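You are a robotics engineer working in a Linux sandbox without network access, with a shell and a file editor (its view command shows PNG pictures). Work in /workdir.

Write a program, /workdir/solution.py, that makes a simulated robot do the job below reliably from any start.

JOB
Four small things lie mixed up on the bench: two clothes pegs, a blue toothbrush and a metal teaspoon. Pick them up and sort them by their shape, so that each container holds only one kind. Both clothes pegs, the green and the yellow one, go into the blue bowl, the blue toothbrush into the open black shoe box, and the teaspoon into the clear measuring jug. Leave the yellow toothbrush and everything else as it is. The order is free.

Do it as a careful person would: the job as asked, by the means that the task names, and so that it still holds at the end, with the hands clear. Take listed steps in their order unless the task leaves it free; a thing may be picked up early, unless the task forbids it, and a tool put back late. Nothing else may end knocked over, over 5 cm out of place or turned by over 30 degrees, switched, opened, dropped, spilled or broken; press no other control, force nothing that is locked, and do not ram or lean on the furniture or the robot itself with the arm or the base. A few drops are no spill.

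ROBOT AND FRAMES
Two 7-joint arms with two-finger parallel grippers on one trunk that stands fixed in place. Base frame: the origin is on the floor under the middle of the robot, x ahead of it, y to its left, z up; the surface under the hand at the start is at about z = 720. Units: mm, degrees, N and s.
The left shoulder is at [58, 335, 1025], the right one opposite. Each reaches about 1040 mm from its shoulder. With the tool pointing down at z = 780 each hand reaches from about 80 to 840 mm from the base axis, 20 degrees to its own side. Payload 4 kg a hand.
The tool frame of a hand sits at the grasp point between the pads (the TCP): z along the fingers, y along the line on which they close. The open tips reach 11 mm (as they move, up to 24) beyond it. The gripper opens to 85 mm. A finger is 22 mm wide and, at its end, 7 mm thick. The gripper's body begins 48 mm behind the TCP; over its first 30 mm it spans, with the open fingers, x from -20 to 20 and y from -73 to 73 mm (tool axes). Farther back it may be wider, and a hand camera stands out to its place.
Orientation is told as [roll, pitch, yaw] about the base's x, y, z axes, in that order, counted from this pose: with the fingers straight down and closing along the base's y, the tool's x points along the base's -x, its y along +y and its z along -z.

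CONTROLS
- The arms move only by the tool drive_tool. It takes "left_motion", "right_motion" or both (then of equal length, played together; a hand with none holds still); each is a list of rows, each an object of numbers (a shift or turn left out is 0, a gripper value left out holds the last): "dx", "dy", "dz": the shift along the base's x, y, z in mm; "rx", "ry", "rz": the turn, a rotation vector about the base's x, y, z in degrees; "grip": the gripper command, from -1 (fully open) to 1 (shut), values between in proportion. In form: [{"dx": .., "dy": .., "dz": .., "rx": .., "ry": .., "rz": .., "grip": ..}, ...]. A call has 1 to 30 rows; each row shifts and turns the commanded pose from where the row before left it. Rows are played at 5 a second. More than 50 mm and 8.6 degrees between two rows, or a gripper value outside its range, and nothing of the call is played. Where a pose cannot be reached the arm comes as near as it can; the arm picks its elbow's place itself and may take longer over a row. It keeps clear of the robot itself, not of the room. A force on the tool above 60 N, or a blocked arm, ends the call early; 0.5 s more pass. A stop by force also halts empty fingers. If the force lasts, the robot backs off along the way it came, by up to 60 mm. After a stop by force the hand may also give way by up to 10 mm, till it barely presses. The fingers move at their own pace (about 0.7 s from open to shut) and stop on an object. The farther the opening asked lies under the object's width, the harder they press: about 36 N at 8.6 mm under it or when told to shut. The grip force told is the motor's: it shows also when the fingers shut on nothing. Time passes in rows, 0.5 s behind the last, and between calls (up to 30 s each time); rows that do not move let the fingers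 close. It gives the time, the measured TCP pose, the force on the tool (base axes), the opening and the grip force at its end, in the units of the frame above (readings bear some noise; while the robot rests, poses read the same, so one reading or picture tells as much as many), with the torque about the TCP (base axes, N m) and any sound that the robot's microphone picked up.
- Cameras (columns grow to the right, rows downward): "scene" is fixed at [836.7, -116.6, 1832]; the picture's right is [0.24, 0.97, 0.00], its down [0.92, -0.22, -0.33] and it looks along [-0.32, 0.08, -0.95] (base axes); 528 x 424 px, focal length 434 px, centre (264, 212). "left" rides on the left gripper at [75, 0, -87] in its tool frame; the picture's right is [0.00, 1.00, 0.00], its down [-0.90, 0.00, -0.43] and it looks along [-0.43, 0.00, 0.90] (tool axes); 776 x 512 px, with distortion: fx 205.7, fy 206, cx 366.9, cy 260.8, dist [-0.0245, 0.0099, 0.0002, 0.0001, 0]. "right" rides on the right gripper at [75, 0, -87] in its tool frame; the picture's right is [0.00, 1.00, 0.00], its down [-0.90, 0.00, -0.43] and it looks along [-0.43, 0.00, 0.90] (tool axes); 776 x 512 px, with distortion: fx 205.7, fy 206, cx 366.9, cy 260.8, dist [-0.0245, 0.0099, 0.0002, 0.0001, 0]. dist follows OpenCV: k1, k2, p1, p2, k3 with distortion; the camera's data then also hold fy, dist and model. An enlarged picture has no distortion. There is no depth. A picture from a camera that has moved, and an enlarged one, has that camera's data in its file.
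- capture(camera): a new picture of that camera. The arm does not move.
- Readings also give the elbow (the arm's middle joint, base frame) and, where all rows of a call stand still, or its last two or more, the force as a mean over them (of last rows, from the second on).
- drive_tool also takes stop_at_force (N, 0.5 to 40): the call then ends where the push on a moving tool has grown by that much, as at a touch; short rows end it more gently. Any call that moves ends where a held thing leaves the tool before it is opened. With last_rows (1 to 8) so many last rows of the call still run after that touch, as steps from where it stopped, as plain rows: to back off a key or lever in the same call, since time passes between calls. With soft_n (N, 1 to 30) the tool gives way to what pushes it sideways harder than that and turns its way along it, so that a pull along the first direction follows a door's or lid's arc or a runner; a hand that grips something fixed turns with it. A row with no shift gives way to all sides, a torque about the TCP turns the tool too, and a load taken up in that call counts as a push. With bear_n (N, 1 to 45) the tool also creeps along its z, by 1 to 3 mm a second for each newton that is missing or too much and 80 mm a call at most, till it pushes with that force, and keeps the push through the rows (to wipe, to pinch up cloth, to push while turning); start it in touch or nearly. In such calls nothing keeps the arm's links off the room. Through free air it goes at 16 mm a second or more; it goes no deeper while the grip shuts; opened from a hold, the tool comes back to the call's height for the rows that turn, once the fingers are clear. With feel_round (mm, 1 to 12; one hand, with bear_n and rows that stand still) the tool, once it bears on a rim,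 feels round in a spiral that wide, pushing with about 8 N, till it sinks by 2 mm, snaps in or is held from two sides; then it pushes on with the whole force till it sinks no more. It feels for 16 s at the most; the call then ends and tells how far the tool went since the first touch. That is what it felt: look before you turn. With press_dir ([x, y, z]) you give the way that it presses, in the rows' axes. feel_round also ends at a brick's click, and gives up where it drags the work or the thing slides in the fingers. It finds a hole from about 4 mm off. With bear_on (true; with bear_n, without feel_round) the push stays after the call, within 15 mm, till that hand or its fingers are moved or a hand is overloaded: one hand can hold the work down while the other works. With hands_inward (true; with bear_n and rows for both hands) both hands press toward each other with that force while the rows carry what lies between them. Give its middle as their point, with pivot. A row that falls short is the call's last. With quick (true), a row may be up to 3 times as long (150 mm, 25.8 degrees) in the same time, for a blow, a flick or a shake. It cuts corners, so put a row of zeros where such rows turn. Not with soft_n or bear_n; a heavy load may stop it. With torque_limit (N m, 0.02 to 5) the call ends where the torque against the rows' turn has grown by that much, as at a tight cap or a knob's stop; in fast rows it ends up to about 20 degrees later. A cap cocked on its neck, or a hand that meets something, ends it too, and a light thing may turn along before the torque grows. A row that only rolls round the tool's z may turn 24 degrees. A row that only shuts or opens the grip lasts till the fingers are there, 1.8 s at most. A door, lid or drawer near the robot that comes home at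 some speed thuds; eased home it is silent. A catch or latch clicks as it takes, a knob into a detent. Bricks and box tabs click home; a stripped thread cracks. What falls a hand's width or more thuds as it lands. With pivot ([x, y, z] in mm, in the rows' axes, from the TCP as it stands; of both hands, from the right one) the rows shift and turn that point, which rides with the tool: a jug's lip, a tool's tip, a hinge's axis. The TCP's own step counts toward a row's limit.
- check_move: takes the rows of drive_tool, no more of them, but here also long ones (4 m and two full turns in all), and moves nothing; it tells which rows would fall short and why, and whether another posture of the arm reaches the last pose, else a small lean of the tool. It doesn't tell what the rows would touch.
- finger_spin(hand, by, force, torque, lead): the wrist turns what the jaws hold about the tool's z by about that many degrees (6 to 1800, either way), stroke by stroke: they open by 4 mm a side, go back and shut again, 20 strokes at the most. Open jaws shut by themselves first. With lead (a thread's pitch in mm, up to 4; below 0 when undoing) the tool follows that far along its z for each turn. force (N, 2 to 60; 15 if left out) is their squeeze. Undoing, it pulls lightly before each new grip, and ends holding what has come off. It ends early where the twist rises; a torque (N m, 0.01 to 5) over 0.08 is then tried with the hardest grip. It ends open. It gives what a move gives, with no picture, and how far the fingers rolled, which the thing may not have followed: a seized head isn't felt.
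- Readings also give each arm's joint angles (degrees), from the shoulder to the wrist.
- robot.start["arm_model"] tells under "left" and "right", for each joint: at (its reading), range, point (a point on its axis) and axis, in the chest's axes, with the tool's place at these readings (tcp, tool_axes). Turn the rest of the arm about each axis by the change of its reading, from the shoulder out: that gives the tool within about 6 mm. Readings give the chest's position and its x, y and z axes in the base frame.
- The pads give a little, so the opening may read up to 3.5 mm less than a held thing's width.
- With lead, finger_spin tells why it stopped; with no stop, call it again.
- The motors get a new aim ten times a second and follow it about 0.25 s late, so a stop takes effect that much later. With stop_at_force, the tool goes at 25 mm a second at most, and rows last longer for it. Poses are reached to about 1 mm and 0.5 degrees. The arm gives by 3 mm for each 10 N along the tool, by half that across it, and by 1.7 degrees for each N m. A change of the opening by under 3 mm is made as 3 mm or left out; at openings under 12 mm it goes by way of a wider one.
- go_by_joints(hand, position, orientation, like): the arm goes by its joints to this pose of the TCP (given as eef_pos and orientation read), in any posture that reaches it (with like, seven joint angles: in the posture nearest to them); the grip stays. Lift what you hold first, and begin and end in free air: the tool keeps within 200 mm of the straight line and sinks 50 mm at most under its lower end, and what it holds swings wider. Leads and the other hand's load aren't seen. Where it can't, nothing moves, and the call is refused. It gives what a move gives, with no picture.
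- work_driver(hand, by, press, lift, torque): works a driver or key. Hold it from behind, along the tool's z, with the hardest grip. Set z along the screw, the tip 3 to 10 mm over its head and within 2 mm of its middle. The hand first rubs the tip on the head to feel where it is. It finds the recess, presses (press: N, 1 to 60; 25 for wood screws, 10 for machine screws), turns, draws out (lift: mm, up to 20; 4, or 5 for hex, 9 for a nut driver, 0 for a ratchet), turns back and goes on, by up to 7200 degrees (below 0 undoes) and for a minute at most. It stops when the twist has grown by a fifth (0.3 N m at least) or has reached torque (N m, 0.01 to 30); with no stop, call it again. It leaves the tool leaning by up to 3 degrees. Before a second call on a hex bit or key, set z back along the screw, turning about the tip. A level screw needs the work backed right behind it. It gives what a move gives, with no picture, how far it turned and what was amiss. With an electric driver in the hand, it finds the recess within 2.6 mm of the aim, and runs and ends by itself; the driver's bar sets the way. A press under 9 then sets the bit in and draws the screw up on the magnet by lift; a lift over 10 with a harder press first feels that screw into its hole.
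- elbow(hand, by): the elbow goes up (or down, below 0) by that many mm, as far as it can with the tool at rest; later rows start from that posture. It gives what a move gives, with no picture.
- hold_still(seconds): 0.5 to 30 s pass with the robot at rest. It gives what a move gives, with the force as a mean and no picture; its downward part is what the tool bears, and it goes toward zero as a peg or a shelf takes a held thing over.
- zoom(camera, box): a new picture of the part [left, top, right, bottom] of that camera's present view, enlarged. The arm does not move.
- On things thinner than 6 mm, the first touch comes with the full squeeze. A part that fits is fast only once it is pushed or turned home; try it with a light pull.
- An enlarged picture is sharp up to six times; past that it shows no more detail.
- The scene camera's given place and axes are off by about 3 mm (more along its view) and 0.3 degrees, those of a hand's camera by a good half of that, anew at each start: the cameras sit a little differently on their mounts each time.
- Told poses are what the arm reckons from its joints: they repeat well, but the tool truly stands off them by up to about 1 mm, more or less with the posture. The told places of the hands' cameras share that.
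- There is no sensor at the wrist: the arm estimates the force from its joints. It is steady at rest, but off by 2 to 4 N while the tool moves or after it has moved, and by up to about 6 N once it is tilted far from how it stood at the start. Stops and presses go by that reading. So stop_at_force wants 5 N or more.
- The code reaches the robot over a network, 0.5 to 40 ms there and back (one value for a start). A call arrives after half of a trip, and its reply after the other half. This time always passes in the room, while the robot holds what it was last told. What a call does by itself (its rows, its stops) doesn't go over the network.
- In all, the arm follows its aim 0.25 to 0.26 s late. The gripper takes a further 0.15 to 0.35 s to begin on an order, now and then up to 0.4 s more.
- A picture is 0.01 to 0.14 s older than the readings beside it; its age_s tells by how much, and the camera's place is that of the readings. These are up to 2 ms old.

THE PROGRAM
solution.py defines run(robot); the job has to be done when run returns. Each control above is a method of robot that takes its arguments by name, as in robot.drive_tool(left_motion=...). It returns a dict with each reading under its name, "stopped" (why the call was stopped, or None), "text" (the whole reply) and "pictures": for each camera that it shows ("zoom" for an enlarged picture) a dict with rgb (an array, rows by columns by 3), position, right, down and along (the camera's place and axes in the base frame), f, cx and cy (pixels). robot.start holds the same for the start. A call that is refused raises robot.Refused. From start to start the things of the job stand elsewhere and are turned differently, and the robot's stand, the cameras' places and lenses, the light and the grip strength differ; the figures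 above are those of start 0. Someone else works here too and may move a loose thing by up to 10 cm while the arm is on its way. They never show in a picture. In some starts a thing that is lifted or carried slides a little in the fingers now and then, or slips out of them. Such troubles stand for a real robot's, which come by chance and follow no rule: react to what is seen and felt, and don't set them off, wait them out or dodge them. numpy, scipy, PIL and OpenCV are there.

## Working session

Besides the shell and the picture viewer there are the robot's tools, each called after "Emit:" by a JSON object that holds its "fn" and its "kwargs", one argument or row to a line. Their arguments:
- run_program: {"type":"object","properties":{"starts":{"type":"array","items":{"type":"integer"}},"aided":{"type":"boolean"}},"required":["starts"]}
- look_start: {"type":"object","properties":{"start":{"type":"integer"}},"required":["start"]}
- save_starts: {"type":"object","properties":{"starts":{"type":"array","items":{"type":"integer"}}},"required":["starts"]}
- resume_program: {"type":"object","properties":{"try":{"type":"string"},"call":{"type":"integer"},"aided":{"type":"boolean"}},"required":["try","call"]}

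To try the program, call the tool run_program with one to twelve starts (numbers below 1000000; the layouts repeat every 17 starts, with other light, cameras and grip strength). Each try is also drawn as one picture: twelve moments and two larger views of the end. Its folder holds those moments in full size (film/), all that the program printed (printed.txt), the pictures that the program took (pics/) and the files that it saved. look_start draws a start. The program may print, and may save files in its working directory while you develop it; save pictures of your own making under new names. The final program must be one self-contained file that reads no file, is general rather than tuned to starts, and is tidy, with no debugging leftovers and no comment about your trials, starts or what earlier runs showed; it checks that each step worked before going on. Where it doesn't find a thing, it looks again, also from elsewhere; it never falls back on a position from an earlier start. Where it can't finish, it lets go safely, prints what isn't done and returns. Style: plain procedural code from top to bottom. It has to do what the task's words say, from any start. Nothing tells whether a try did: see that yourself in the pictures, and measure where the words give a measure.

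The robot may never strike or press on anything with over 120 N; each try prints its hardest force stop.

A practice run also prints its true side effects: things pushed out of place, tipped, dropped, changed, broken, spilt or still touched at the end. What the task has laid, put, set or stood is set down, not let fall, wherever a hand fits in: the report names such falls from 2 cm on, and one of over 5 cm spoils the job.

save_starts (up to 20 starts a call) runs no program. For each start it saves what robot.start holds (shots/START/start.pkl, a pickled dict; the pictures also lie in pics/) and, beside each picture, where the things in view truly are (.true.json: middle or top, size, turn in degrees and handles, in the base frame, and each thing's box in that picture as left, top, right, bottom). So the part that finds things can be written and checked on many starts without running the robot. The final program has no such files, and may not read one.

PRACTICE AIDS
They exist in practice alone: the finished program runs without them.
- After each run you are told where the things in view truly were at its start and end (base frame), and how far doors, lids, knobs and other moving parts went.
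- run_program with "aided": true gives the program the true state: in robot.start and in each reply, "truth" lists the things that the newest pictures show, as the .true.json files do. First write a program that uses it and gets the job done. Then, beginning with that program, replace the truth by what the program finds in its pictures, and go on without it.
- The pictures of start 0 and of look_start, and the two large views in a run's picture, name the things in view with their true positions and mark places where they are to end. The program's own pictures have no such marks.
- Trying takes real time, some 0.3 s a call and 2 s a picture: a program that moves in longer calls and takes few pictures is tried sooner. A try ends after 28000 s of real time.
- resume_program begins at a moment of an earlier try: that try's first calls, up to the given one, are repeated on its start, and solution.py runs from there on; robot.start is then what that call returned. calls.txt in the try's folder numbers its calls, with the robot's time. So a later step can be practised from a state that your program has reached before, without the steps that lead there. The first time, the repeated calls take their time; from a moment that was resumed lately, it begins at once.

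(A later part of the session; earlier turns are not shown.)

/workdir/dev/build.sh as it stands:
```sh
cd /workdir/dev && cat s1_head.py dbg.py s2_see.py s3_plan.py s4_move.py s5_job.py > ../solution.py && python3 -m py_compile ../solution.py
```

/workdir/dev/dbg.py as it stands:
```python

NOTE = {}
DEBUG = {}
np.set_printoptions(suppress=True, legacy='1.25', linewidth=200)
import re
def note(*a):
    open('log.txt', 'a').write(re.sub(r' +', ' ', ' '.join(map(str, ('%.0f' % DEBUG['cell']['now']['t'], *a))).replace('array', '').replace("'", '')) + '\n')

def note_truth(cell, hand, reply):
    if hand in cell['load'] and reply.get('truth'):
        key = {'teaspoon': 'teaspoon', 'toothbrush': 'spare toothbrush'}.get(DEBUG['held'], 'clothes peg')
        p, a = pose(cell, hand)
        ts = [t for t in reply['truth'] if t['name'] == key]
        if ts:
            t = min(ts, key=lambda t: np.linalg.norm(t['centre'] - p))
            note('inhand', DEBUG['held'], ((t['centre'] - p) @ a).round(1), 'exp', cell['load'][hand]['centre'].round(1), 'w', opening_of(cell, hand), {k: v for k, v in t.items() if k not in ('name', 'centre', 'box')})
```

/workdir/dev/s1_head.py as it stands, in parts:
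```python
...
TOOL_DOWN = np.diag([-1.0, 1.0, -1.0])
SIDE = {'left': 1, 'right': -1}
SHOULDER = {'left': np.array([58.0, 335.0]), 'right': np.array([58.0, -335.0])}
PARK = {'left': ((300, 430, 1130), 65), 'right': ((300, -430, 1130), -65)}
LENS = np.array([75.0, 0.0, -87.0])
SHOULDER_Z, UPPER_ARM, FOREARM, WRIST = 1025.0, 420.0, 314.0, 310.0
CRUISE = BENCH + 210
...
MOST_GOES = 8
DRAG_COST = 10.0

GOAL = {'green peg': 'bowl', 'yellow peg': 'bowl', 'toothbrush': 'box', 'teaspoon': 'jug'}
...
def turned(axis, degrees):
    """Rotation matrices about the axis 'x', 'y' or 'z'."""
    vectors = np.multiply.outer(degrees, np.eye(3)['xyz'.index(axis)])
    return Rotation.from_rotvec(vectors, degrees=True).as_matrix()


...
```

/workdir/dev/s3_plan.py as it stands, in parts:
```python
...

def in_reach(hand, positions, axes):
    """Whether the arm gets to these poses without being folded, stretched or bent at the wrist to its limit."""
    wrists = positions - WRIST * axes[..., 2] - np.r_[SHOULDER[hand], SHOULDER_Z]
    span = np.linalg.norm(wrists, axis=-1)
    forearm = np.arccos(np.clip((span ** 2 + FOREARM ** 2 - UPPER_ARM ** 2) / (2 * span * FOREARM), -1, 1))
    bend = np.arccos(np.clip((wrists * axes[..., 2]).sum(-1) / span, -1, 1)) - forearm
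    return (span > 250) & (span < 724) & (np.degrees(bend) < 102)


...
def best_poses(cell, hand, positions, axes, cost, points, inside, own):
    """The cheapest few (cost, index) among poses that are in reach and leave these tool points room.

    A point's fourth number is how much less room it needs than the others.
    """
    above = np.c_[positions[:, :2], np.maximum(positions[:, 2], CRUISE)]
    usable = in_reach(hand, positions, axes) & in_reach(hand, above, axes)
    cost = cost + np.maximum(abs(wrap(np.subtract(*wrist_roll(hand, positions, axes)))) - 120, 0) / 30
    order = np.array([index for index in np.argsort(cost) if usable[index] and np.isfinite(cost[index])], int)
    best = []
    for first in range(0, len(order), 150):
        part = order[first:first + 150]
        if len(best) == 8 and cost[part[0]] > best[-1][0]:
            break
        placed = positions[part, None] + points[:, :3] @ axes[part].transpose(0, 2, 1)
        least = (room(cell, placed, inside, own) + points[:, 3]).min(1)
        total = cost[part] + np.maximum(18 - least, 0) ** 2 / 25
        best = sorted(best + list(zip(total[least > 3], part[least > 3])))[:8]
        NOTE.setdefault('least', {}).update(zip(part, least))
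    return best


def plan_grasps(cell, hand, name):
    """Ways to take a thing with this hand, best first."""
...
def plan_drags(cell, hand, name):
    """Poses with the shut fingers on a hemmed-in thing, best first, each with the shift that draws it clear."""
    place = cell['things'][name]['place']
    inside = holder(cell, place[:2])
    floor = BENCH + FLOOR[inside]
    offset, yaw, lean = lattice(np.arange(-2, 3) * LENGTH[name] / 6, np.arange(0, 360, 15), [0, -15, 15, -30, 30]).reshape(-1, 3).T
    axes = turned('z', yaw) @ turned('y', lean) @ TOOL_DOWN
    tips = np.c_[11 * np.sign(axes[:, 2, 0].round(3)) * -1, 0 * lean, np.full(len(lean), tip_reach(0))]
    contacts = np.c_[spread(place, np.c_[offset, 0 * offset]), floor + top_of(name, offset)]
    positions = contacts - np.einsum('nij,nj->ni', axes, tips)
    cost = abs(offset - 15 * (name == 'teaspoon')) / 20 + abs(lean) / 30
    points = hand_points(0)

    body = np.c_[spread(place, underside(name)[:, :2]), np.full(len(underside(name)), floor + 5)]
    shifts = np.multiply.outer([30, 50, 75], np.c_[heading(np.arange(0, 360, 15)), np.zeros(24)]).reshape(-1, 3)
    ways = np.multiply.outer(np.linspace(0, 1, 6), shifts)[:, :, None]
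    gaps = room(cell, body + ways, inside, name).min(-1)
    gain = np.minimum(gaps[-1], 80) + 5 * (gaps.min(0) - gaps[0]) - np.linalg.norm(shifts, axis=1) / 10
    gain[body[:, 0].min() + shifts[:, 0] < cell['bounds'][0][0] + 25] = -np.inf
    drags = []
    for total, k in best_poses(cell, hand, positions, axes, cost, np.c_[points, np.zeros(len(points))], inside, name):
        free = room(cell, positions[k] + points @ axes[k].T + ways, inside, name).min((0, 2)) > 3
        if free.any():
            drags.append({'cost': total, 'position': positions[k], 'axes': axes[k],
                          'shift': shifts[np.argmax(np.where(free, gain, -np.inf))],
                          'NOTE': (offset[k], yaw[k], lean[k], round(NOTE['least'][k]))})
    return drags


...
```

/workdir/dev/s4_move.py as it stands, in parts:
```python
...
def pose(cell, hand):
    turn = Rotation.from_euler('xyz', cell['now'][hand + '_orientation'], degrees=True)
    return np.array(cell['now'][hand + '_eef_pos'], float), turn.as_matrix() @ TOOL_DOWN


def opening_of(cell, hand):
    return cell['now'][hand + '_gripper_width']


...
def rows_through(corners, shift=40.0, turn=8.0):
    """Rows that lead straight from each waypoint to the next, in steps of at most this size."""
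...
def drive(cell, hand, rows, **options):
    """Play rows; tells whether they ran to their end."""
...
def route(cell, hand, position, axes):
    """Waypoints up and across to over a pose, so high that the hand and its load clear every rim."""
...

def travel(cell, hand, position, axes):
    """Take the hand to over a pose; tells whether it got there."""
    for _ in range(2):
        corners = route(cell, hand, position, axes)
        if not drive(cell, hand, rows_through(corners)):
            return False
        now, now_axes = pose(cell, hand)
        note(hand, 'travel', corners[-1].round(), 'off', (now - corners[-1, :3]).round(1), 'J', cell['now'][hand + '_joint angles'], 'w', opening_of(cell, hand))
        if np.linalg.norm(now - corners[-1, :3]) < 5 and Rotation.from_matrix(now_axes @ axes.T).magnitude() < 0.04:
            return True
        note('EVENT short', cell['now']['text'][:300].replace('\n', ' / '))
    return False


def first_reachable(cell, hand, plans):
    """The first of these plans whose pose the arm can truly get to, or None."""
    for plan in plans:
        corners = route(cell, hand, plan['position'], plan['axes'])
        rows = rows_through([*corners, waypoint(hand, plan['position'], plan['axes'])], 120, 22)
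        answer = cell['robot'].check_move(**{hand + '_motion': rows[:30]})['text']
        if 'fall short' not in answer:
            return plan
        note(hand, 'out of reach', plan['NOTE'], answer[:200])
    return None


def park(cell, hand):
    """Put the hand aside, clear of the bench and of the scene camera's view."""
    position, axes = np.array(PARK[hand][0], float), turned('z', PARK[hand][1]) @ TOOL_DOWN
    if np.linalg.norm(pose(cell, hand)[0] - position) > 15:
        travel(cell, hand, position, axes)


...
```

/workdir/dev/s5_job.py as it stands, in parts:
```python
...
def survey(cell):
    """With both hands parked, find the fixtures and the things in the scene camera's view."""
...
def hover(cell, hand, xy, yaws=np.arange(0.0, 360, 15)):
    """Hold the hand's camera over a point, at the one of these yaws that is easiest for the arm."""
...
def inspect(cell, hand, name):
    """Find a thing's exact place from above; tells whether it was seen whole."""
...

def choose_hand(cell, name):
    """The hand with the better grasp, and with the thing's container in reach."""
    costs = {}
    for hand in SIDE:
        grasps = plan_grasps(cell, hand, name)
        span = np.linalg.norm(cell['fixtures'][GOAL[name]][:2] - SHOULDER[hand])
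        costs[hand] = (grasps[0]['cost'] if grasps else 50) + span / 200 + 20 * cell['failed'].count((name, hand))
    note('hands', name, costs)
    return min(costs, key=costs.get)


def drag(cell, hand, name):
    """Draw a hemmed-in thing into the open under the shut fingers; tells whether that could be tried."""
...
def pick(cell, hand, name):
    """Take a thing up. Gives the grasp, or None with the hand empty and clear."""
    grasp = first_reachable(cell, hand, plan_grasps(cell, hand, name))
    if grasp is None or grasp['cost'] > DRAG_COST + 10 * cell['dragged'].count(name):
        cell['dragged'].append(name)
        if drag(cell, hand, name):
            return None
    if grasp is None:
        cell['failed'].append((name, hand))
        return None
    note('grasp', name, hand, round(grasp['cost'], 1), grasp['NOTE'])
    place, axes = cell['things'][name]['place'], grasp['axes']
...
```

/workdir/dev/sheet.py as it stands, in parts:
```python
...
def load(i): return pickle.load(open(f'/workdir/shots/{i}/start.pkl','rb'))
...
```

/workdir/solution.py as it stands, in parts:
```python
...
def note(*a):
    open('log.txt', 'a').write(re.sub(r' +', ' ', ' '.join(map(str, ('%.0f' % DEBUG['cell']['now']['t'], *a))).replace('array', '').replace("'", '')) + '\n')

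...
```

View /tmp/m.png

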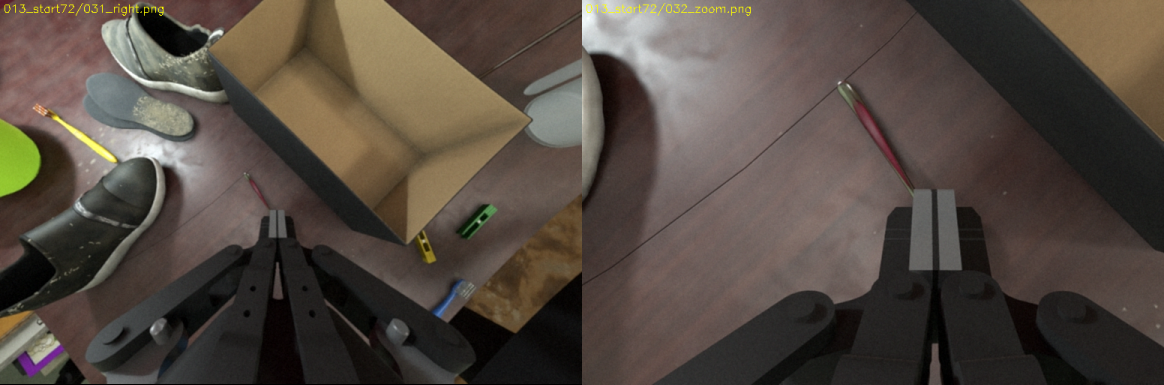

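```bash
cd /workdir && tail -12 runs/013_start72/log.txt | cut -c1-170; tail -8 runs/013_start72/calls.txt | cut -c1-200; python3 - <<'E'
import pickle
s=pickle.load(open('/workdir/shots/0/start.pkl','rb'))
for j in s['arm_model']['right']['joints'] if isinstance(s['arm_model']['right'],dict) and 'joints' in s['arm_model']['right'] else [s['arm_model']['right']]: print(j)
E
grep -h travel runs/011_*/log.txt | grep -E "\[ ?300\. +-?430\. 1130" | awk -F'J' '{print substr($1,1,12), $2}' | cut -c1-80 | sort -k2,2 | awk 'NR%3==0' | head -30
```

```text
25 around [607. 96.] {teaspoon: (([605.3, 97.2, 174. ]), 0.73)}
25 EVENT drag teaspoon 1.5 (23.333333333333332, 135.0, 30.0, 17) [53. 53. 0.]
36 right travel [ 580. 101. 930. -225. -21. -21.] off [-0. 0.9 0.4] J [63.1, 63.4, 41.7, 35.3, -6.7, 87.0, -87.0] w 0.0
45 right stopped: stopped in row 7 (right hand): the force on the tool changed by as much as was asked; the commanded pose now lies on the rows line, as far along as the 
45 touch [ 0.6 -0.3 1.9] [-0.7, -2.4, 3.2]
48 dragged [44.9 39.3 0.2] [-2.1, -5.1, 11.8]
52 right travel [ 573. 93. 930. -150. 0. 0.] off [ 47.2 45.8 -71.5] J [53.2, 80.8, 56.9, 2.0, -26.2, 99.4, -91.2] w 0.0
52 EVENT short t: 52.3 / left_eef_pos: [300.2, 430.0, 1130.2] / left_orientation: [-0.1, 0.2, 65.0] / left_contact_force: [-0.1, -0.2, -0.6] / left_wrist_torque: [-0.04, 
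54 right travel [ 573. 93. 930. -150. 0. 0.] off [ 46.6 44. -47.5] J [52.9, 79.0, 56.8, 1.4, -26.1, 100.8, -90.3] w 0.0
54 EVENT short t: 53.7 / left_eef_pos: [300.2, 430.0, 1130.2] / left_orientation: [-0.1, 0.2, 65.0] / left_contact_force: [0.0, -0.2, -0.5] / left_wrist_torque: [-0.04, -
54 refit box [669.2 -40.7] [669.9 -38.5 0. ] [0.69 0.53]
54 around [658. 150.] {}
18 42.6 s drive_tool
19 44.7 s drive_tool
20 48.4 s drive_tool
21 50.7 s drive_tool
22 52.3 s drive_tool
23 53.7 s drive_tool
24 53.7 s capture
25 53.7 s zoom
{'at': [31.64, 9.54, -6.86, 73.76, 1.12, 96.65, 141.7], 'range': [[-175.0, 175.0], [-126.0, 126.0], [-175.0, 175.0], [2.0, 145.0], [-175.0, 175.0], [-117.0, 117.0], [-175.0, 175.0]], 'point': [[60.0, -330.0, -128.4], [62.8, -334.6, 0.0], [95.9, -321.7, 207.5], [121.6, -298.4, 415.1], [280.1, -165.2, 439.7], [362.6, -99.9, 452.2], [362.7, -99.5, 284.8]], 'axis': [[0.0, 0.0, 1.0], [-0.5246, 0.8513, 0.0], [-0.1411, -0.087, -0.9862], [-0.6212, 0.7834, 0.0198], [-0.7795, -0.6152, -0.1178], [-0.6195, 0.785, 0.0004], [-0.0013, -0.0015, 1.0]], 'slides': [False, False, False, False, False, False, False], 'tcp': [362.9, -99.3, 142.7], 'tool_axes': [[-1.0, 0.0004, -0.0013], [0.0004, 1.0, 0.0015], [0.0013, 0.0015, -1.0]]}
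119 left tra  [-8.2, -7.9, 12.1, 98.2, 1.7, 89.5, 135.5] w 27.6
137 left tra  [-2.7, -8.7, 16.8, 98.7, 2.2, 89.2, 134.5] w 27.6
179 left tra  [21.6, -11.1, 35.0, 99.0, 6.6, 89.7, 127.9] w 27.2
268 left tra  [-11.3, -7.7, 9.7, 98.2, 1.3, 89.5, 136.2] w 27.6
3 left trave  [-21.5, -7.3, 1.3, 97.7, 0.1, 89.7, 138.0] w 85.2
3 left trave  [-26.9, -7.4, -3.1, 97.8, -0.5, 89.6, 138.8] w 85.3
3 left trave  [10.0, -9.2, 27.0, 98.6, 4.2, 89.8, 132.1] w 85.0
172 right tr  [-4.0, -8.4, 15.9, 98.5, 2.0, 89.5, 135.0] w 40.0
232 right tr  [-47.0, -7.3, -20.3, 97.1, -2.5, 89.7, 141.9] w 18.7
266 right tr  [-118.2, 18.5, -117.5, 96.5, 16.2, 92.2, 115.0] w 22.8
306 right tr  [15.0, -10.3, 30.4, 99.0, 5.2, 89.5, 130.0] w 19.2
5 right trav  [4.9, -9.0, 23.1, 98.7, 3.2, 89.6, 132.9] w 85.1
6 right trav  [-30.1, -7.4, -6.1, 97.9, -0.9, 89.4, 139.1] w 85.2
6 right trav  [-78.3, -9.6, -44.2, 96.6, -6.7, 90.5, 149.6] w 85.2
```

```bash
cd /workdir/dev && python3 - <<'E'
s=open('s3_plan.py').read()
s=s.replace('''def in_reach(hand, positions, axes):
    """Whether the arm gets to these poses without being folded, stretched or bent at the wrist to its limit."""
    wrists = positions - WRIST * axes[..., 2] - np.r_[SHOULDER[hand], SHOULDER_Z]
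''','''def in_reach(hand, positions, axes):
    """Whether the arm gets to these poses and up from them, without being folded, stretched or bent to its limit."""
    positions = np.stack([positions, np.maximum(positions, [-np.inf, -np.inf, CRUISE])])
    wrists = positions - WRIST * axes[..., 2] - np.r_[SHOULDER[hand], SHOULDER_Z]
''')
s=s.replace("    return (span > 250) & (span < 724) & (np.degrees(bend) < 102)\n","    return ((span > 250) & (span < 724) & (np.degrees(bend) < 102)).all(0)\n")
s=s.replace('''    above = np.c_[positions[:, :2], np.maximum(positions[:, 2], CRUISE)]
    usable = in_reach(hand, positions, axes) & in_reach(hand, above, axes)
''','''    usable = in_reach(hand, positions, axes)
''')
s=s.replace('''.min((0, 2)) > 3
        if free.any():''','''.min((0, 2)) > 3
        free &= in_reach(hand, positions[k] + shifts, axes[k])
        if free.any():''')
s=s.replace("np.c_[11 * np.sign(axes[:, 2, 0].round(3)) * -1, 0 * lean,","np.c_[-11 * np.sign(lean), 0 * lean,")
open('s3_plan.py','w').write(s)

s=open('s4_move.py').read()
i=s.index('def travel('); j=s.index('def first_reachable')
s=s[:i]+'''def travel(cell, hand, position, axes):
    """Take the hand to over a pose; tells whether it got there. An arm that stays short starts afresh from its side."""
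    for attempt in range(3):
        if attempt == 2 and pose(cell, hand)[0][2] > CRUISE - 30:
            note('EVENT by joints')
            cell['now'] = cell['robot'].go_by_joints(hand=hand, position=PARK[hand][:3], orientation=[0, 0, PARK[hand][3]], like=PARK_JOINTS)
        corners = route(cell, hand, position, axes)
        if not drive(cell, hand, rows_through(corners)):
            return False
        now, now_axes = pose(cell, hand)
        note(hand, 'travel', corners[-1].round(), 'off', (now - corners[-1, :3]).round(1), 'J', cell['now'][hand + '_joint angles'], 'w', opening_of(cell, hand))
        if np.linalg.norm(now - corners[-1, :3]) < 5 and Rotation.from_matrix(now_axes @ axes.T).magnitude() < 0.04:
            return True
        note('EVENT short', (now - corners[-1, :3]).round(), cell['now']['text'][-300:].replace('\\n', ' / '))
    return False


'''+s[j:]
s=s.replace("np.array(PARK[hand][0], float), turned('z', PARK[hand][1]) @ TOOL_DOWN","np.array(PARK[hand][:3], float), turned('z', PARK[hand][3]) @ TOOL_DOWN")
open('s4_move.py','w').write(s)
s=open('s1_head.py').read()
s=s.replace("PARK = {'left': ((300, 430, 1130), 65), 'right': ((300, -430, 1130), -65)}\n","PARK = {'left': [300, 430, 1130, 65], 'right': [300, -430, 1130, -65]}\nPARK_JOINTS = [-23, -7, 0, 98, 0, 90, 138]\n")
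open('s1_head.py','w').write(s)
s=open('s5_job.py').read()
s=s.replace('''    """The hand with the better grasp, and with the thing's container in reach."""
    costs = {}
    for hand in SIDE:
        grasps = plan_grasps(cell, hand, name)
        span = np.linalg.norm(cell['fixtures'][GOAL[name]][:2] - SHOULDER[hand])
        costs[hand] = (grasps[0]['cost'] if grasps else 50) + span / 200 + 20 * cell['failed'].count((name, hand))
''','''    """The hand with the better grasp and the nearer container; for a hemmed-in thing, the nearer hand."""
    costs = {}
    for hand in SIDE:
        grasps = plan_grasps(cell, hand, name)
        if grasps and grasps[0]['cost'] < worst_grasp(cell, name):
            costs[hand] = grasps[0]['cost'] + np.linalg.norm(cell['fixtures'][GOAL[name]][:2] - SHOULDER[hand]) / 200
        else:
            costs[hand] = worst_grasp(cell, name) + np.linalg.norm(cell['things'][name]['place'][:2] - SHOULDER[hand]) / 50
        costs[hand] += 20 * cell['failed'].count((name, hand))
''')
s=s.replace("grasp['cost'] > DRAG_COST + 10 * cell['dragged'].count(name)","grasp['cost'] > worst_grasp(cell, name)")
s=s.replace('''def choose_hand(''','''def worst_grasp(cell, name):
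    """The cost over which a thing is rather dragged clear first; it grows with each drag."""
    return 10 + 5 * cell['dragged'].count(name)


def choose_hand(''')
open('s5_job.py','w').write(s)
s=open('s1_head.py').read().replace("DRAG_COST = 10.0\n",""); open('s1_head.py','w').write(s)
E
python3 -c "
exec(open('s1_head.py').read())
print((turned('y',30.)@TOOL_DOWN)[2,0])"
cd .. && sh dev/build.sh && cat >> solution.py <<'E'


def sort_all(cell):
    survey(cell)
    for name in ('teaspoon', 'yellow peg', 'toothbrush'):
        hand = 'left'
        inspect(cell, hand, name); p = cell['things'][name]['place'].copy()
        drag(cell, hand, name); 
        if inspect(cell, hand, name): print(name, 'dragged by', (cell['things'][name]['place'] - p).round())
    for hand in ('left', 'right'):
        hover(cell, hand, np.array([450., 0]))
        cell['now'] = cell['robot'].go_by_joints(hand=hand, position=PARK[hand][:3], orientation=[0, 0, PARK[hand][3]], like=PARK_JOINTS)
        print(cell['now'][hand + '_joint angles'], pose(cell, hand)[0], cell['now']['stopped'], cell['now'].keys())
E
```

```text
0.49999999999999994
```

Emit:
{"fn": "run_program", "kwargs": {
  "starts": [72],
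  "aided": true
}}

```text
start 72: the program ran to its end; ended at 122 s after 54 calls; force stops 0; side effects: none; picture: runs/014_start72/film.png
truly, at the start (base frame, mm): clothes peg middle [383.0, -108.0, 725.0], turned -90.0 degrees; rinsing bowl middle [433.0, 266.0, 762.0], turned 84.0 degrees; clothes peg middle [422.0, -19.0, 725.0], turned 155.0 degrees; spare toothbrush middle [326.0, 69.0, 728.0], turned -89.0 degrees; shoe box middle [670.0, -40.0, 778.0], turned 0.0 degrees; teaspoon middle [608.0, 97.0, 727.0], turned 174.0 degrees; measuring jug middle [419.0, -333.0, 792.0], turned 25.0 degrees
truly, at the end (base frame, mm): clothes peg middle [383.0, -108.0, 725.0], turned -90.0 degrees; rinsing bowl middle [433.0, 266.0, 762.0], turned 84.0 degrees; clothes peg middle [411.0, 1.0, 725.0], turned 154.0 degrees; spare toothbrush middle [334.0, 43.0, 728.0], turned -89.0 degrees; shoe box middle [670.0, -40.0, 778.0], turned 0.0 degrees; teaspoon middle [615.0, 109.0, 727.0], turned 174.0 degrees; measuring jug middle [419.0, -333.0, 792.0], turned 25.0 degrees
truly, parts that move: peg arm turns from 0 (shut) to 13 (open) degrees: -0 at the start, -0 to -0 on the way, -0 at the end; peg arm turns from 0 (shut) to 13 (open) degrees: -0 at the start, -0 to -0 on the way, -0 at the end; peg arm turns from 0 (shut) to 13 (open) degrees: -0 at the start, -0 to -0 on the way, -0 at the end; peg arm turns from 0 (shut) to 13 (open) degrees: -0 at the start, -0 to -0 on the way, -0 at the end; peg arm turns from 0 (shut) to 13 (open) degrees: -0 at the start, -0 to -0 on the way, -0 at the end
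teaspoon dragged by [ 5. 13.  0.]
yellow peg dragged by [-11.  20.  -1.]
toothbrush dragged by [  8. -25.   0.]
[-24.0, -7.4, -1.0, 97.8, -0.1, 89.5, 138.0] [ 300.3  429.9 1130.5] None dict_keys(['stopped', 'text', 't', 'left_eef_pos', 'left_orientation', 'left_contact_force', 'left_wrist_torque', 'left_gripper_width', 'left_finger_force', 'left_joint angles', 'left_elbow', 'right_eef_pos', 'right_orientation', 'right_contact_force', 'right_wrist_torque', 'right_gripper_width', 'right_finger_force', 'right_joint angles', 'right_elbow', 'chest position', 'chest axes', 'truth', 'pictures'])
[-21.6, -7.5, 1.3, 98.0, 0.0, 89.5, 137.9] [ 300.1 -430.1 1129.9] None dict_keys(['stopped', 'text', 't', 'left_eef_pos', 'left_orientation', 'left_contact_force', 'left_wrist_torque', 'left_gripper_width', 'left_finger_force', 'left_joint angles', 'left_elbow', 'right_eef_pos', 'right_orientation', 'right_contact_force', 'right_wrist_torque', 'right_gripper_width', 'right_finger_force', 'right_joint angles', 'right_elbow', 'chest position', 'chest axes', 'truth', 'pictures'])
Not done: the green peg is not in the bowl.
Not done: the yellow peg is not in the bowl.
Not done: the toothbrush is not in the box.
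Not done: the teaspoon is not in the jug.
```

```bash
cd /workdir && grep -E "drag|touch|EVENT" runs/014_start72/log.txt | cut -c1-130
```

```text
24 EVENT drag teaspoon 0.9 (23.333333333333332, 75.0, 15.0, 21) [13. 48. 0.]
48 touch [ 0.9 -2.9 1. ] [-0.7, 1.5, 1.7]
51 dragged [ 13.9 47.2 -10.8] [0.1, 0.6, -0.1]
59 EVENT drag yellow peg 0.0 (0.0, 15.0, 0.0, 27) [-15. 26. 0.]
77 touch [-0.7 -0.4 -0.3] [0.3, 0.6, 0.9]
80 dragged [-13.1 22.3 -0.5] [1.2, -4.5, 13.6]
86 EVENT drag toothbrush 0.0 (0.0, 15.0, 0.0, 83) [ 8. -29. 0.]
102 touch [-0.1 -0.7 -1.6] [0.3, -0.5, 1.4]
104 dragged [ 8.4 -27.3 -1.7] [-1.2, 4.9, 12.2]
```

```bash
cd /workdir/dev && sed -i "s/abs(offset - 15 \* (name == 'teaspoon')) \/ 20/abs(offset + 25 * (name == 'teaspoon')) \/ 20/" s3_plan.py && grep -n "abs(offset" s3_plan.py && sed -i "/# NOTE$/d; /note_truth/d" s5_job.py && cd .. && sh dev/build.sh && python3 -c "import solution"
```

```text
184:    cost = abs(offset + 25 * (name == 'teaspoon')) / 20 + abs(lean) / 30
```

Emit:
{"fn": "run_program", "kwargs": {
  "starts": [60,61,62,63,64,65,66,67,89]
}}

```text
start 60: the program ran to its end; ended at 264 s after 128 calls; force stops 0; side effects: none; picture: runs/015_start60/film.png
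truly, at the start (base frame, mm): clothes peg middle [458.0, 209.0, 725.0], turned 22.0 degrees; rinsing bowl middle [678.0, 370.0, 762.0], turned -178.0 degrees; clothes peg middle [396.0, 162.0, 725.0], turned -105.0 degrees; spare toothbrush middle [432.0, -103.0, 728.0], turned -87.0 degrees; shoe box middle [720.0, -40.0, 778.0], turned 0.0 degrees; teaspoon middle [464.0, 41.0, 727.0], turned -166.0 degrees; measuring jug middle [464.0, -486.0, 792.0], turned 117.0 degrees
truly, at the end (base frame, mm): clothes peg middle [677.0, 372.0, 729.0], turned 45.0 degrees; rinsing bowl middle [678.0, 370.0, 762.0], turned -178.0 degrees; clothes peg middle [664.0, 373.0, 738.0], turned 97.0 degrees; spare toothbrush middle [721.0, -40.0, 732.0], turned -180.0 degrees; shoe box middle [720.0, -40.0, 778.0], turned 0.0 degrees; teaspoon middle [474.0, -518.0, 785.0], turned 93.0 degrees; measuring jug middle [464.0, -486.0, 792.0], turned 117.0 degrees
truly, parts that move: peg arm turns from 0 (shut) to 13 (open) degrees: -0 at the start, -0 to -0 on the way, -0 at the end; peg arm turns from 0 (shut) to 13 (open) degrees: -0 at the start, -0 to -0 on the way, -0 at the end; peg arm turns from 0 (shut) to 13 (open) degrees: -0 at the start, -0 to -0 on the way, -0 at the end; peg arm turns from 0 (shut) to 13 (open) degrees: -0 at the start, -0 to -0 on the way, -0 at the end; peg arm turns from 0 (shut) to 13 (open) degrees: -0 at the start, -0 to -0 on the way, -0 at the end; peg arm turns from 0 (shut) to 13 (open) degrees: -0 at the start, -0 to -0 on the way, -0 at the end; peg arm turns from 0 (shut) to 13 (open) degrees: -0 at the start, -0 to -0 on the way, -0 at the end; peg arm turns from 0 (shut) to 13 (open) degrees: -0 at the start, -0 to -0 on the way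, -0 at the end

start 61: the program ran to its end; ended at 606 s after 345 calls; force stops 0; side effects: none; picture: runs/015_start61/film.png
truly, at the start (base frame, mm): clothes peg middle [565.0, 146.0, 725.0], turned 34.0 degrees; rinsing bowl middle [487.0, 313.0, 762.0], turned 104.0 degrees; clothes peg middle [283.0, 129.0, 725.0], turned -66.0 degrees; spare toothbrush middle [286.0, -177.0, 728.0], turned -99.0 degrees; shoe box middle [620.0, -40.0, 778.0], turned 0.0 degrees; teaspoon middle [345.0, -3.0, 727.0], turned 16.0 degrees; measuring jug middle [402.0, -453.0, 792.0], turned -76.0 degrees; peg arm middle [574.0, 144.0, 725.0], turned to -0.0 degrees (shut 0.0, open 13.0); peg arm middle [280.0, 120.0, 725.0], turned to -0.0 degrees (shut 0.0, open 13.0)
truly, at the end (base frame, mm): clothes peg middle [493.0, 311.0, 729.0], turned -166.0 degrees; rinsing bowl middle [487.0, 313.0, 762.0], turned 104.0 degrees; clothes peg middle [485.0, 306.0, 739.0], turned 80.0 degrees; spare toothbrush middle [619.0, -36.0, 731.0], turned -179.0 degrees; shoe box middle [620.0, -40.0, 778.0], turned 0.0 degrees; teaspoon middle [350.0, -136.0, 727.0], turned -67.0 degrees; measuring jug middle [402.0, -453.0, 792.0], turned -76.0 degrees; desk fan vanes middle [660.0, -643.0, 985.0], turned to 0.0 degrees (shut 0.0, open 180.0)
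truly, parts that move: peg arm turns from 0 (shut) to 13 (open) degrees: -0 at the start, -0 to -0 on the way, -0 at the end; peg arm turns from 0 (shut) to 13 (open) degrees: -0 at the start, -0 to -0 on the way, -0 at the end; desk fan vanes turns from 0 (shut) to 180 (open) degrees: 0 at the start, 0 to 0 on the way, 0 at the end; peg arm turns from 0 (shut) to 13 (open) degrees: -0 at the start, -0 to -0 on the way, -0 at the end; peg arm turns from 0 (shut) to 13 (open) degrees: -0 at the start, -0 to -0 on the way, -0 at the end; peg arm turns from 0 (shut) to 13 (open) degrees: -0 at the start, -0 to -0 on the way, -0 at the end; peg arm turns from 0 (shut) to 13 (open) degrees: -0 at the start, -0 to -0 on the way, -0 at the end; peg arm turns from 0 (shut) to 13 (open) degrees: -0 at the start, -0 to -0 on the way, -0 at the end
Not done: the teaspoon is not in the jug.

start 62: the program ran to its end; ended at 256 s after 136 calls; force stops 0; side effects: none; picture: runs/015_start62/film.png
truly, at the start (base frame, mm): clothes peg middle [416.0, 302.0, 725.0], turned -17.0 degrees; rinsing bowl middle [603.0, 248.0, 762.0], turned 164.0 degrees; clothes peg middle [445.0, 159.0, 725.0], turned 171.0 degrees; spare toothbrush middle [359.0, 41.0, 728.0], turned -124.0 degrees; shoe box middle [670.0, -40.0, 778.0], turned 0.0 degrees; teaspoon middle [462.0, -217.0, 727.0], turned -10.0 degrees; measuring jug middle [380.0, -420.0, 792.0], turned -83.0 degrees; peg arm middle [439.0, 166.0, 725.0], turned to -0.0 degrees (shut 0.0, open 13.0); peg arm middle [421.0, 294.0, 725.0], turned to -0.0 degrees (shut 0.0, open 13.0)
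truly, at the end (base frame, mm): clothes peg middle [602.0, 247.0, 729.0], turned 45.0 degrees; rinsing bowl middle [603.0, 248.0, 762.0], turned 164.0 degrees; clothes peg middle [597.0, 258.0, 742.0], turned 130.0 degrees; spare toothbrush middle [671.0, -40.0, 732.0], turned 180.0 degrees; shoe box middle [670.0, -40.0, 778.0], turned 0.0 degrees; teaspoon middle [369.0, -417.0, 784.0], turned 61.0 degrees; measuring jug middle [380.0, -420.0, 792.0], turned -83.0 degrees
truly, parts that move: peg arm turns from 0 (shut) to 13 (open) degrees: -0 at the start, -0 to -0 on the way, -0 at the end; peg arm turns from 0 (shut) to 13 (open) degrees: -0 at the start, -0 to -0 on the way, -0 at the end; peg arm turns from 0 (shut) to 13 (open) degrees: -0 at the start, -0 to -0 on the way, -0 at the end; peg arm turns from 0 (shut) to 13 (open) degrees: -0 at the start, -0 to -0 on the way, -0 at the end; peg arm turns from 0 (shut) to 13 (open) degrees: -0 at the start, -0 to -0 on the way, -0 at the end; peg arm turns from 0 (shut) to 13 (open) degrees: -0 at the start, -0 to -0 on the way, -0 at the end; peg arm turns from 0 (shut) to 13 (open) degrees: -0 at the start, -0 to -0 on the way, -0 at the end; peg arm turns from 0 (shut) to 13 (open) degrees: -0 at the start, -0 to -0 on the way, -0 at the end

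start 63: the program ran to its end; ended at 247 s after 126 calls; force stops 0; side effects: none; picture: runs/015_start63/film.png
truly, at the start (base frame, mm): clothes peg middle [591.0, 204.0, 725.0], turned -162.0 degrees; rinsing bowl middle [412.0, 371.0, 762.0], turned -85.0 degrees; clothes peg middle [589.0, 128.0, 725.0], turned 144.0 degrees; spare toothbrush middle [362.0, -32.0, 728.0], turned 71.0 degrees; shoe box middle [670.0, -40.0, 778.0], turned 0.0 degrees; teaspoon middle [453.0, -106.0, 727.0], turned 82.0 degrees; measuring jug middle [389.0, -510.0, 792.0], turned -122.0 degrees
truly, at the end (base frame, mm): clothes peg middle [414.0, 370.0, 729.0], turned -165.0 degrees; rinsing bowl middle [412.0, 371.0, 762.0], turned -85.0 degrees; clothes peg middle [408.0, 381.0, 738.0], turned 106.0 degrees; spare toothbrush middle [669.0, -41.0, 732.0], turned 0.0 degrees; shoe box middle [670.0, -40.0, 778.0], turned 0.0 degrees; teaspoon middle [393.0, -502.0, 775.0], turned 115.0 degrees; measuring jug middle [389.0, -509.0, 792.0], turned -122.0 degrees; peg arm middle [412.0, 389.0, 736.0], turned to -0.0 degrees (shut 0.0, open 13.0); peg arm middle [405.0, 374.0, 729.0], turned to -0.0 degrees (shut 0.0, open 13.0)
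truly, parts that move: peg arm turns from 0 (shut) to 13 (open) degrees: -0 at the start, -0 to -0 on the way, -0 at the end; peg arm turns from 0 (shut) to 13 (open) degrees: -0 at the start, -0 to -0 on the way, -0 at the end; peg arm turns from 0 (shut) to 13 (open) degrees: -0 at the start, -0 to -0 on the way, -0 at the end; peg arm turns from 0 (shut) to 13 (open) degrees: -0 at the start, -0 to -0 on the way, -0 at the end; peg arm turns from 0 (shut) to 13 (open) degrees: -0 at the start, -0 to -0 on the way, -0 at the end; peg arm turns from 0 (shut) to 13 (open) degrees: -0 at the start, -0 to -0 on the way, -0 at the end; peg arm turns from 0 (shut) to 13 (open) degrees: -0 at the start, -0 to -0 on the way, -0 at the end; peg arm turns from 0 (shut) to 13 (open) degrees: -0 at the start, -0 to -0 on the way, -0 at the end

start 64: the program ran to its end; ended at 236 s after 115 calls; force stops 0; side effects: none; picture: runs/015_start64/film.png
truly, at the start (base frame, mm): clothes peg middle [335.0, 240.0, 725.0], turned -13.0 degrees; rinsing bowl middle [503.0, 363.0, 762.0], turned -166.0 degrees; clothes peg middle [612.0, 120.0, 725.0], turned 159.0 degrees; spare toothbrush middle [383.0, 98.0, 728.0], turned -94.0 degrees; shoe box middle [670.0, -40.0, 778.0], turned 0.0 degrees; teaspoon middle [404.0, -82.0, 727.0], turned -98.0 degrees; measuring jug middle [403.0, -401.0, 792.0], turned 122.0 degrees; peg arm middle [340.0, 232.0, 725.0], turned to -0.0 degrees (shut 0.0, open 13.0); peg arm middle [608.0, 129.0, 725.0], turned to -0.0 degrees (shut 0.0, open 13.0)
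truly, at the end (base frame, mm): clothes peg middle [505.0, 361.0, 729.0], turned -105.0 degrees; rinsing bowl middle [503.0, 363.0, 762.0], turned -166.0 degrees; clothes peg middle [493.0, 362.0, 738.0], turned 165.0 degrees; spare toothbrush middle [668.0, -41.0, 732.0], turned 0.0 degrees; shoe box middle [670.0, -40.0, 778.0], turned 0.0 degrees; teaspoon middle [411.0, -433.0, 786.0], turned 89.0 degrees; measuring jug middle [403.0, -401.0, 792.0], turned 122.0 degrees; peg arm middle [488.0, 370.0, 736.0], turned to -0.0 degrees (shut 0.0, open 13.0)
truly, parts that move: peg arm turns from 0 (shut) to 13 (open) degrees: -0 at the start, -0 to -0 on the way, -0 at the end; peg arm turns from 0 (shut) to 13 (open) degrees: -0 at the start, -0 to -0 on the way, -0 at the end; peg arm turns from 0 (shut) to 13 (open) degrees: -0 at the start, -0 to -0 on the way, -0 at the end; peg arm turns from 0 (shut) to 13 (open) degrees: -0 at the start, -0 to -0 on the way, -0 at the end; peg arm turns from 0 (shut) to 13 (open) degrees: -0 at the start, -0 to -0 on the way, -0 at the end; peg arm turns from 0 (shut) to 13 (open) degrees: -0 at the start, -0 to -0 on the way, -0 at the end; peg arm turns from 0 (shut) to 13 (open) degrees: -0 at the start, -0 to -0 on the way, -0 at the end; peg arm turns from 0 (shut) to 13 (open) degrees: -0 at the start, -0 to -0 on the way, -0 at the end

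start 65: the program ran to its end; ended at 240 s after 126 calls; force stops 0; side effects: none; picture: runs/015_start65/film.png
truly, at the start (base frame, mm): clothes peg middle [379.0, 298.0, 725.0], turned -99.0 degrees; rinsing bowl middle [552.0, 139.0, 762.0], turned -3.0 degrees; clothes peg middle [404.0, 109.0, 725.0], turned -57.0 degrees; spare toothbrush middle [300.0, 17.0, 728.0], turned -74.0 degrees; shoe box middle [620.0, -90.0, 778.0], turned 0.0 degrees; teaspoon middle [387.0, -160.0, 727.0], turned 94.0 degrees; measuring jug middle [333.0, -524.0, 792.0], turned 146.0 degrees; peg arm middle [402.0, 99.0, 725.0], turned to -0.0 degrees (shut 0.0, open 13.0); peg arm middle [372.0, 292.0, 725.0], turned to -0.0 degrees (shut 0.0, open 13.0); wire drying stand middle [638.0, -435.0, 784.0], turned -90.0 degrees
truly, at the end (base frame, mm): clothes peg middle [555.0, 135.0, 729.0], turned -135.0 degrees; rinsing bowl middle [552.0, 139.0, 762.0], turned -3.0 degrees; clothes peg middle [561.0, 133.0, 739.0], turned -45.0 degrees; spare toothbrush middle [621.0, -91.0, 732.0], turned -180.0 degrees; shoe box middle [620.0, -90.0, 778.0], turned 0.0 degrees; teaspoon middle [342.0, -550.0, 785.0], turned 73.0 degrees; measuring jug middle [333.0, -524.0, 792.0], turned 146.0 degrees
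truly, parts that move: peg arm turns from 0 (shut) to 13 (open) degrees: -0 at the start, -0 to -0 on the way, -0 at the end; peg arm turns from 0 (shut) to 13 (open) degrees: -0 at the start, -0 to -0 on the way, -0 at the end; peg arm turns from 0 (shut) to 13 (open) degrees: -0 at the start, -0 to -0 on the way, -0 at the end; peg arm turns from 0 (shut) to 13 (open) degrees: -0 at the start, -0 to -0 on the way, -0 at the end; peg arm turns from 0 (shut) to 13 (open) degrees: -0 at the start, -0 to -0 on the way, -0 at the end; peg arm turns from 0 (shut) to 13 (open) degrees: -0 at the start, -0 to -0 on the way, -0 at the end; peg arm turns from 0 (shut) to 13 (open) degrees: -0 at the start, -0 to -0 on the way, -0 at the end; peg arm turns from 0 (shut) to 13 (open) degrees: -0 at the start, -0 to -0 on the way, -0 at the end

start 66: the program ran to its end; ended at 242 s after 117 calls; force stops 0; side effects: none; picture: runs/015_start66/film.png
truly, at the start (base frame, mm): clothes peg middle [547.0, 58.0, 725.0], turned 142.0 degrees; rinsing bowl middle [408.0, 328.0, 762.0], turned -32.0 degrees; clothes peg middle [380.0, 115.0, 725.0], turned -115.0 degrees; spare toothbrush middle [320.0, 27.0, 728.0], turned 88.0 degrees; shoe box middle [670.0, -90.0, 778.0], turned 0.0 degrees; teaspoon middle [402.0, -139.0, 727.0], turned -14.0 degrees; measuring jug middle [438.0, -515.0, 792.0], turned -109.0 degrees; peg arm middle [371.0, 111.0, 725.0], turned to -0.0 degrees (shut 0.0, open 13.0)
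truly, at the end (base frame, mm): clothes peg middle [409.0, 329.0, 729.0], turned -135.0 degrees; rinsing bowl middle [408.0, 328.0, 762.0], turned -32.0 degrees; clothes peg middle [414.0, 324.0, 738.0], turned -45.0 degrees; spare toothbrush middle [671.0, -91.0, 732.0], turned 0.0 degrees; shoe box middle [670.0, -90.0, 778.0], turned 0.0 degrees; teaspoon middle [444.0, -519.0, 785.0], turned 91.0 degrees; measuring jug middle [438.0, -515.0, 792.0], turned -109.0 degrees; peg arm middle [399.0, 329.0, 729.0], turned to -0.0 degrees (shut 0.0, open 13.0); peg arm middle [414.0, 315.0, 737.0], turned to -0.0 degrees (shut 0.0, open 13.0)
truly, parts that move: peg arm turns from 0 (shut) to 13 (open) degrees: -0 at the start, -0 to -0 on the way, -0 at the end; peg arm turns from 0 (shut) to 13 (open) degrees: -0 at the start, -0 to -0 on the way, -0 at the end; peg arm turns from 0 (shut) to 13 (open) degrees: -0 at the start, -0 to -0 on the way, -0 at the end; peg arm turns from 0 (shut) to 13 (open) degrees: -0 at the start, -0 to -0 on the way, -0 at the end; peg arm turns from 0 (shut) to 13 (open) degrees: -0 at the start, -0 to -0 on the way, -0 at the end; peg arm turns from 0 (shut) to 13 (open) degrees: -0 at the start, -0 to -0 on the way, -0 at the end; peg arm turns from 0 (shut) to 13 (open) degrees: -0 at the start, -0 to -0 on the way, -0 at the end; peg arm turns from 0 (shut) to 13 (open) degrees: -0 at the start, -0 to -0 on the way, -0 at the end

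start 67: the program ran to its end; ended at 284 s after 154 calls; force stops 0; side effects: none; picture: runs/015_start67/film.png
truly, at the start (base frame, mm): clothes peg middle [431.0, 334.0, 725.0], turned 178.0 degrees; rinsing bowl middle [579.0, 186.0, 762.0], turned -99.0 degrees; clothes peg middle [323.0, 106.0, 725.0], turned 116.0 degrees; spare toothbrush middle [340.0, -85.0, 728.0], turned -89.0 degrees; shoe box middle [670.0, -40.0, 778.0], turned 0.0 degrees; teaspoon middle [407.0, -17.0, 727.0], turned 61.0 degrees; measuring jug middle [440.0, -374.0, 792.0], turned -13.0 degrees; peg arm middle [424.0, 341.0, 725.0], turned to -0.0 degrees (shut 0.0, open 13.0); peg arm middle [326.0, 115.0, 725.0], turned to -0.0 degrees (shut 0.0, open 13.0)
truly, at the end (base frame, mm): clothes peg middle [581.0, 186.0, 729.0], turned -136.0 degrees; rinsing bowl middle [579.0, 186.0, 762.0], turned -99.0 degrees; clothes peg middle [569.0, 191.0, 738.0], turned 134.0 degrees; spare toothbrush middle [661.0, -39.0, 732.0], turned 180.0 degrees; shoe box middle [670.0, -40.0, 778.0], turned 0.0 degrees; teaspoon middle [424.0, -373.0, 775.0], turned 44.0 degrees; measuring jug middle [440.0, -374.0, 792.0], turned -13.0 degrees
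truly, parts that move: peg arm turns from 0 (shut) to 13 (open) degrees: -0 at the start, -0 to -0 on the way, -0 at the end; peg arm turns from 0 (shut) to 13 (open) degrees: -0 at the start, -0 to -0 on the way, -0 at the end; peg arm turns from 0 (shut) to 13 (open) degrees: -0 at the start, -0 to -0 on the way, -0 at the end; peg arm turns from 0 (shut) to 13 (open) degrees: -0 at the start, -0 to -0 on the way, -0 at the end; peg arm turns from 0 (shut) to 13 (open) degrees: -0 at the start, -0 to -0 on the way, -0 at the end; peg arm turns from 0 (shut) to 13 (open) degrees: -0 at the start, -0 to -0 on the way, -0 at the end; peg arm turns from 0 (shut) to 13 (open) degrees: -0 at the start, -0 to -0 on the way, -0 at the end; peg arm turns from 0 (shut) to 13 (open) degrees: -0 at the start, -0 to -0 on the way, -0 at the end

start 89: the program ran to its end; ended at 326 s after 154 calls; force stops 0; side effects: none; picture: runs/015_start89/film.png
truly, at the start (base frame, mm): clothes peg middle [383.0, -108.0, 725.0], turned -90.0 degrees; rinsing bowl middle [433.0, 266.0, 762.0], turned 84.0 degrees; clothes peg middle [422.0, -19.0, 725.0], turned 155.0 degrees; spare toothbrush middle [326.0, 69.0, 728.0], turned -89.0 degrees; shoe box middle [670.0, -40.0, 778.0], turned 0.0 degrees; teaspoon middle [608.0, 97.0, 727.0], turned 174.0 degrees; measuring jug middle [419.0, -333.0, 792.0], turned 25.0 degrees; peg arm middle [418.0, -10.0, 725.0], turned to -0.0 degrees (shut 0.0, open 13.0); peg arm middle [377.0, -115.0, 725.0], turned to -0.0 degrees (shut 0.0, open 13.0)
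truly, at the end (base frame, mm): clothes peg middle [435.0, 269.0, 729.0], turned -15.0 degrees; rinsing bowl middle [433.0, 266.0, 762.0], turned 84.0 degrees; clothes peg middle [432.0, 277.0, 738.0], turned 74.0 degrees; spare toothbrush middle [673.0, -40.0, 732.0], turned 180.0 degrees; shoe box middle [670.0, -40.0, 778.0], turned 0.0 degrees; teaspoon middle [396.0, -348.0, 777.0], turned 20.0 degrees; measuring jug middle [419.0, -333.0, 792.0], turned 25.0 degrees; peg arm middle [440.0, 282.0, 736.0], turned to -0.0 degrees (shut 0.0, open 13.0)
truly, parts that move: peg arm turns from 0 (shut) to 13 (open) degrees: -0 at the start, -0 to -0 on the way, -0 at the end; peg arm turns from 0 (shut) to 13 (open) degrees: -0 at the start, -0 to -0 on the way, -0 at the end; peg arm turns from 0 (shut) to 13 (open) degrees: -0 at the start, -0 to -0 on the way, -0 at the end; peg arm turns from 0 (shut) to 13 (open) degrees: -0 at the start, -0 to -0 on the way, -0 at the end; peg arm turns from 0 (shut) to 13 (open) degrees: -0 at the start, -0 to -0 on the way, -0 at the end; peg arm turns from 0 (shut) to 13 (open) degrees: -0 at the start, -0 to -0 on the way, -0 at the end; peg arm turns from 0 (shut) to 13 (open) degrees: -0 at the start, -0 to -0 on the way, -0 at the end; peg arm turns from 0 (shut) to 13 (open) degrees: -0 at the start, -0 to -0 on the way, -0 at the end
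```

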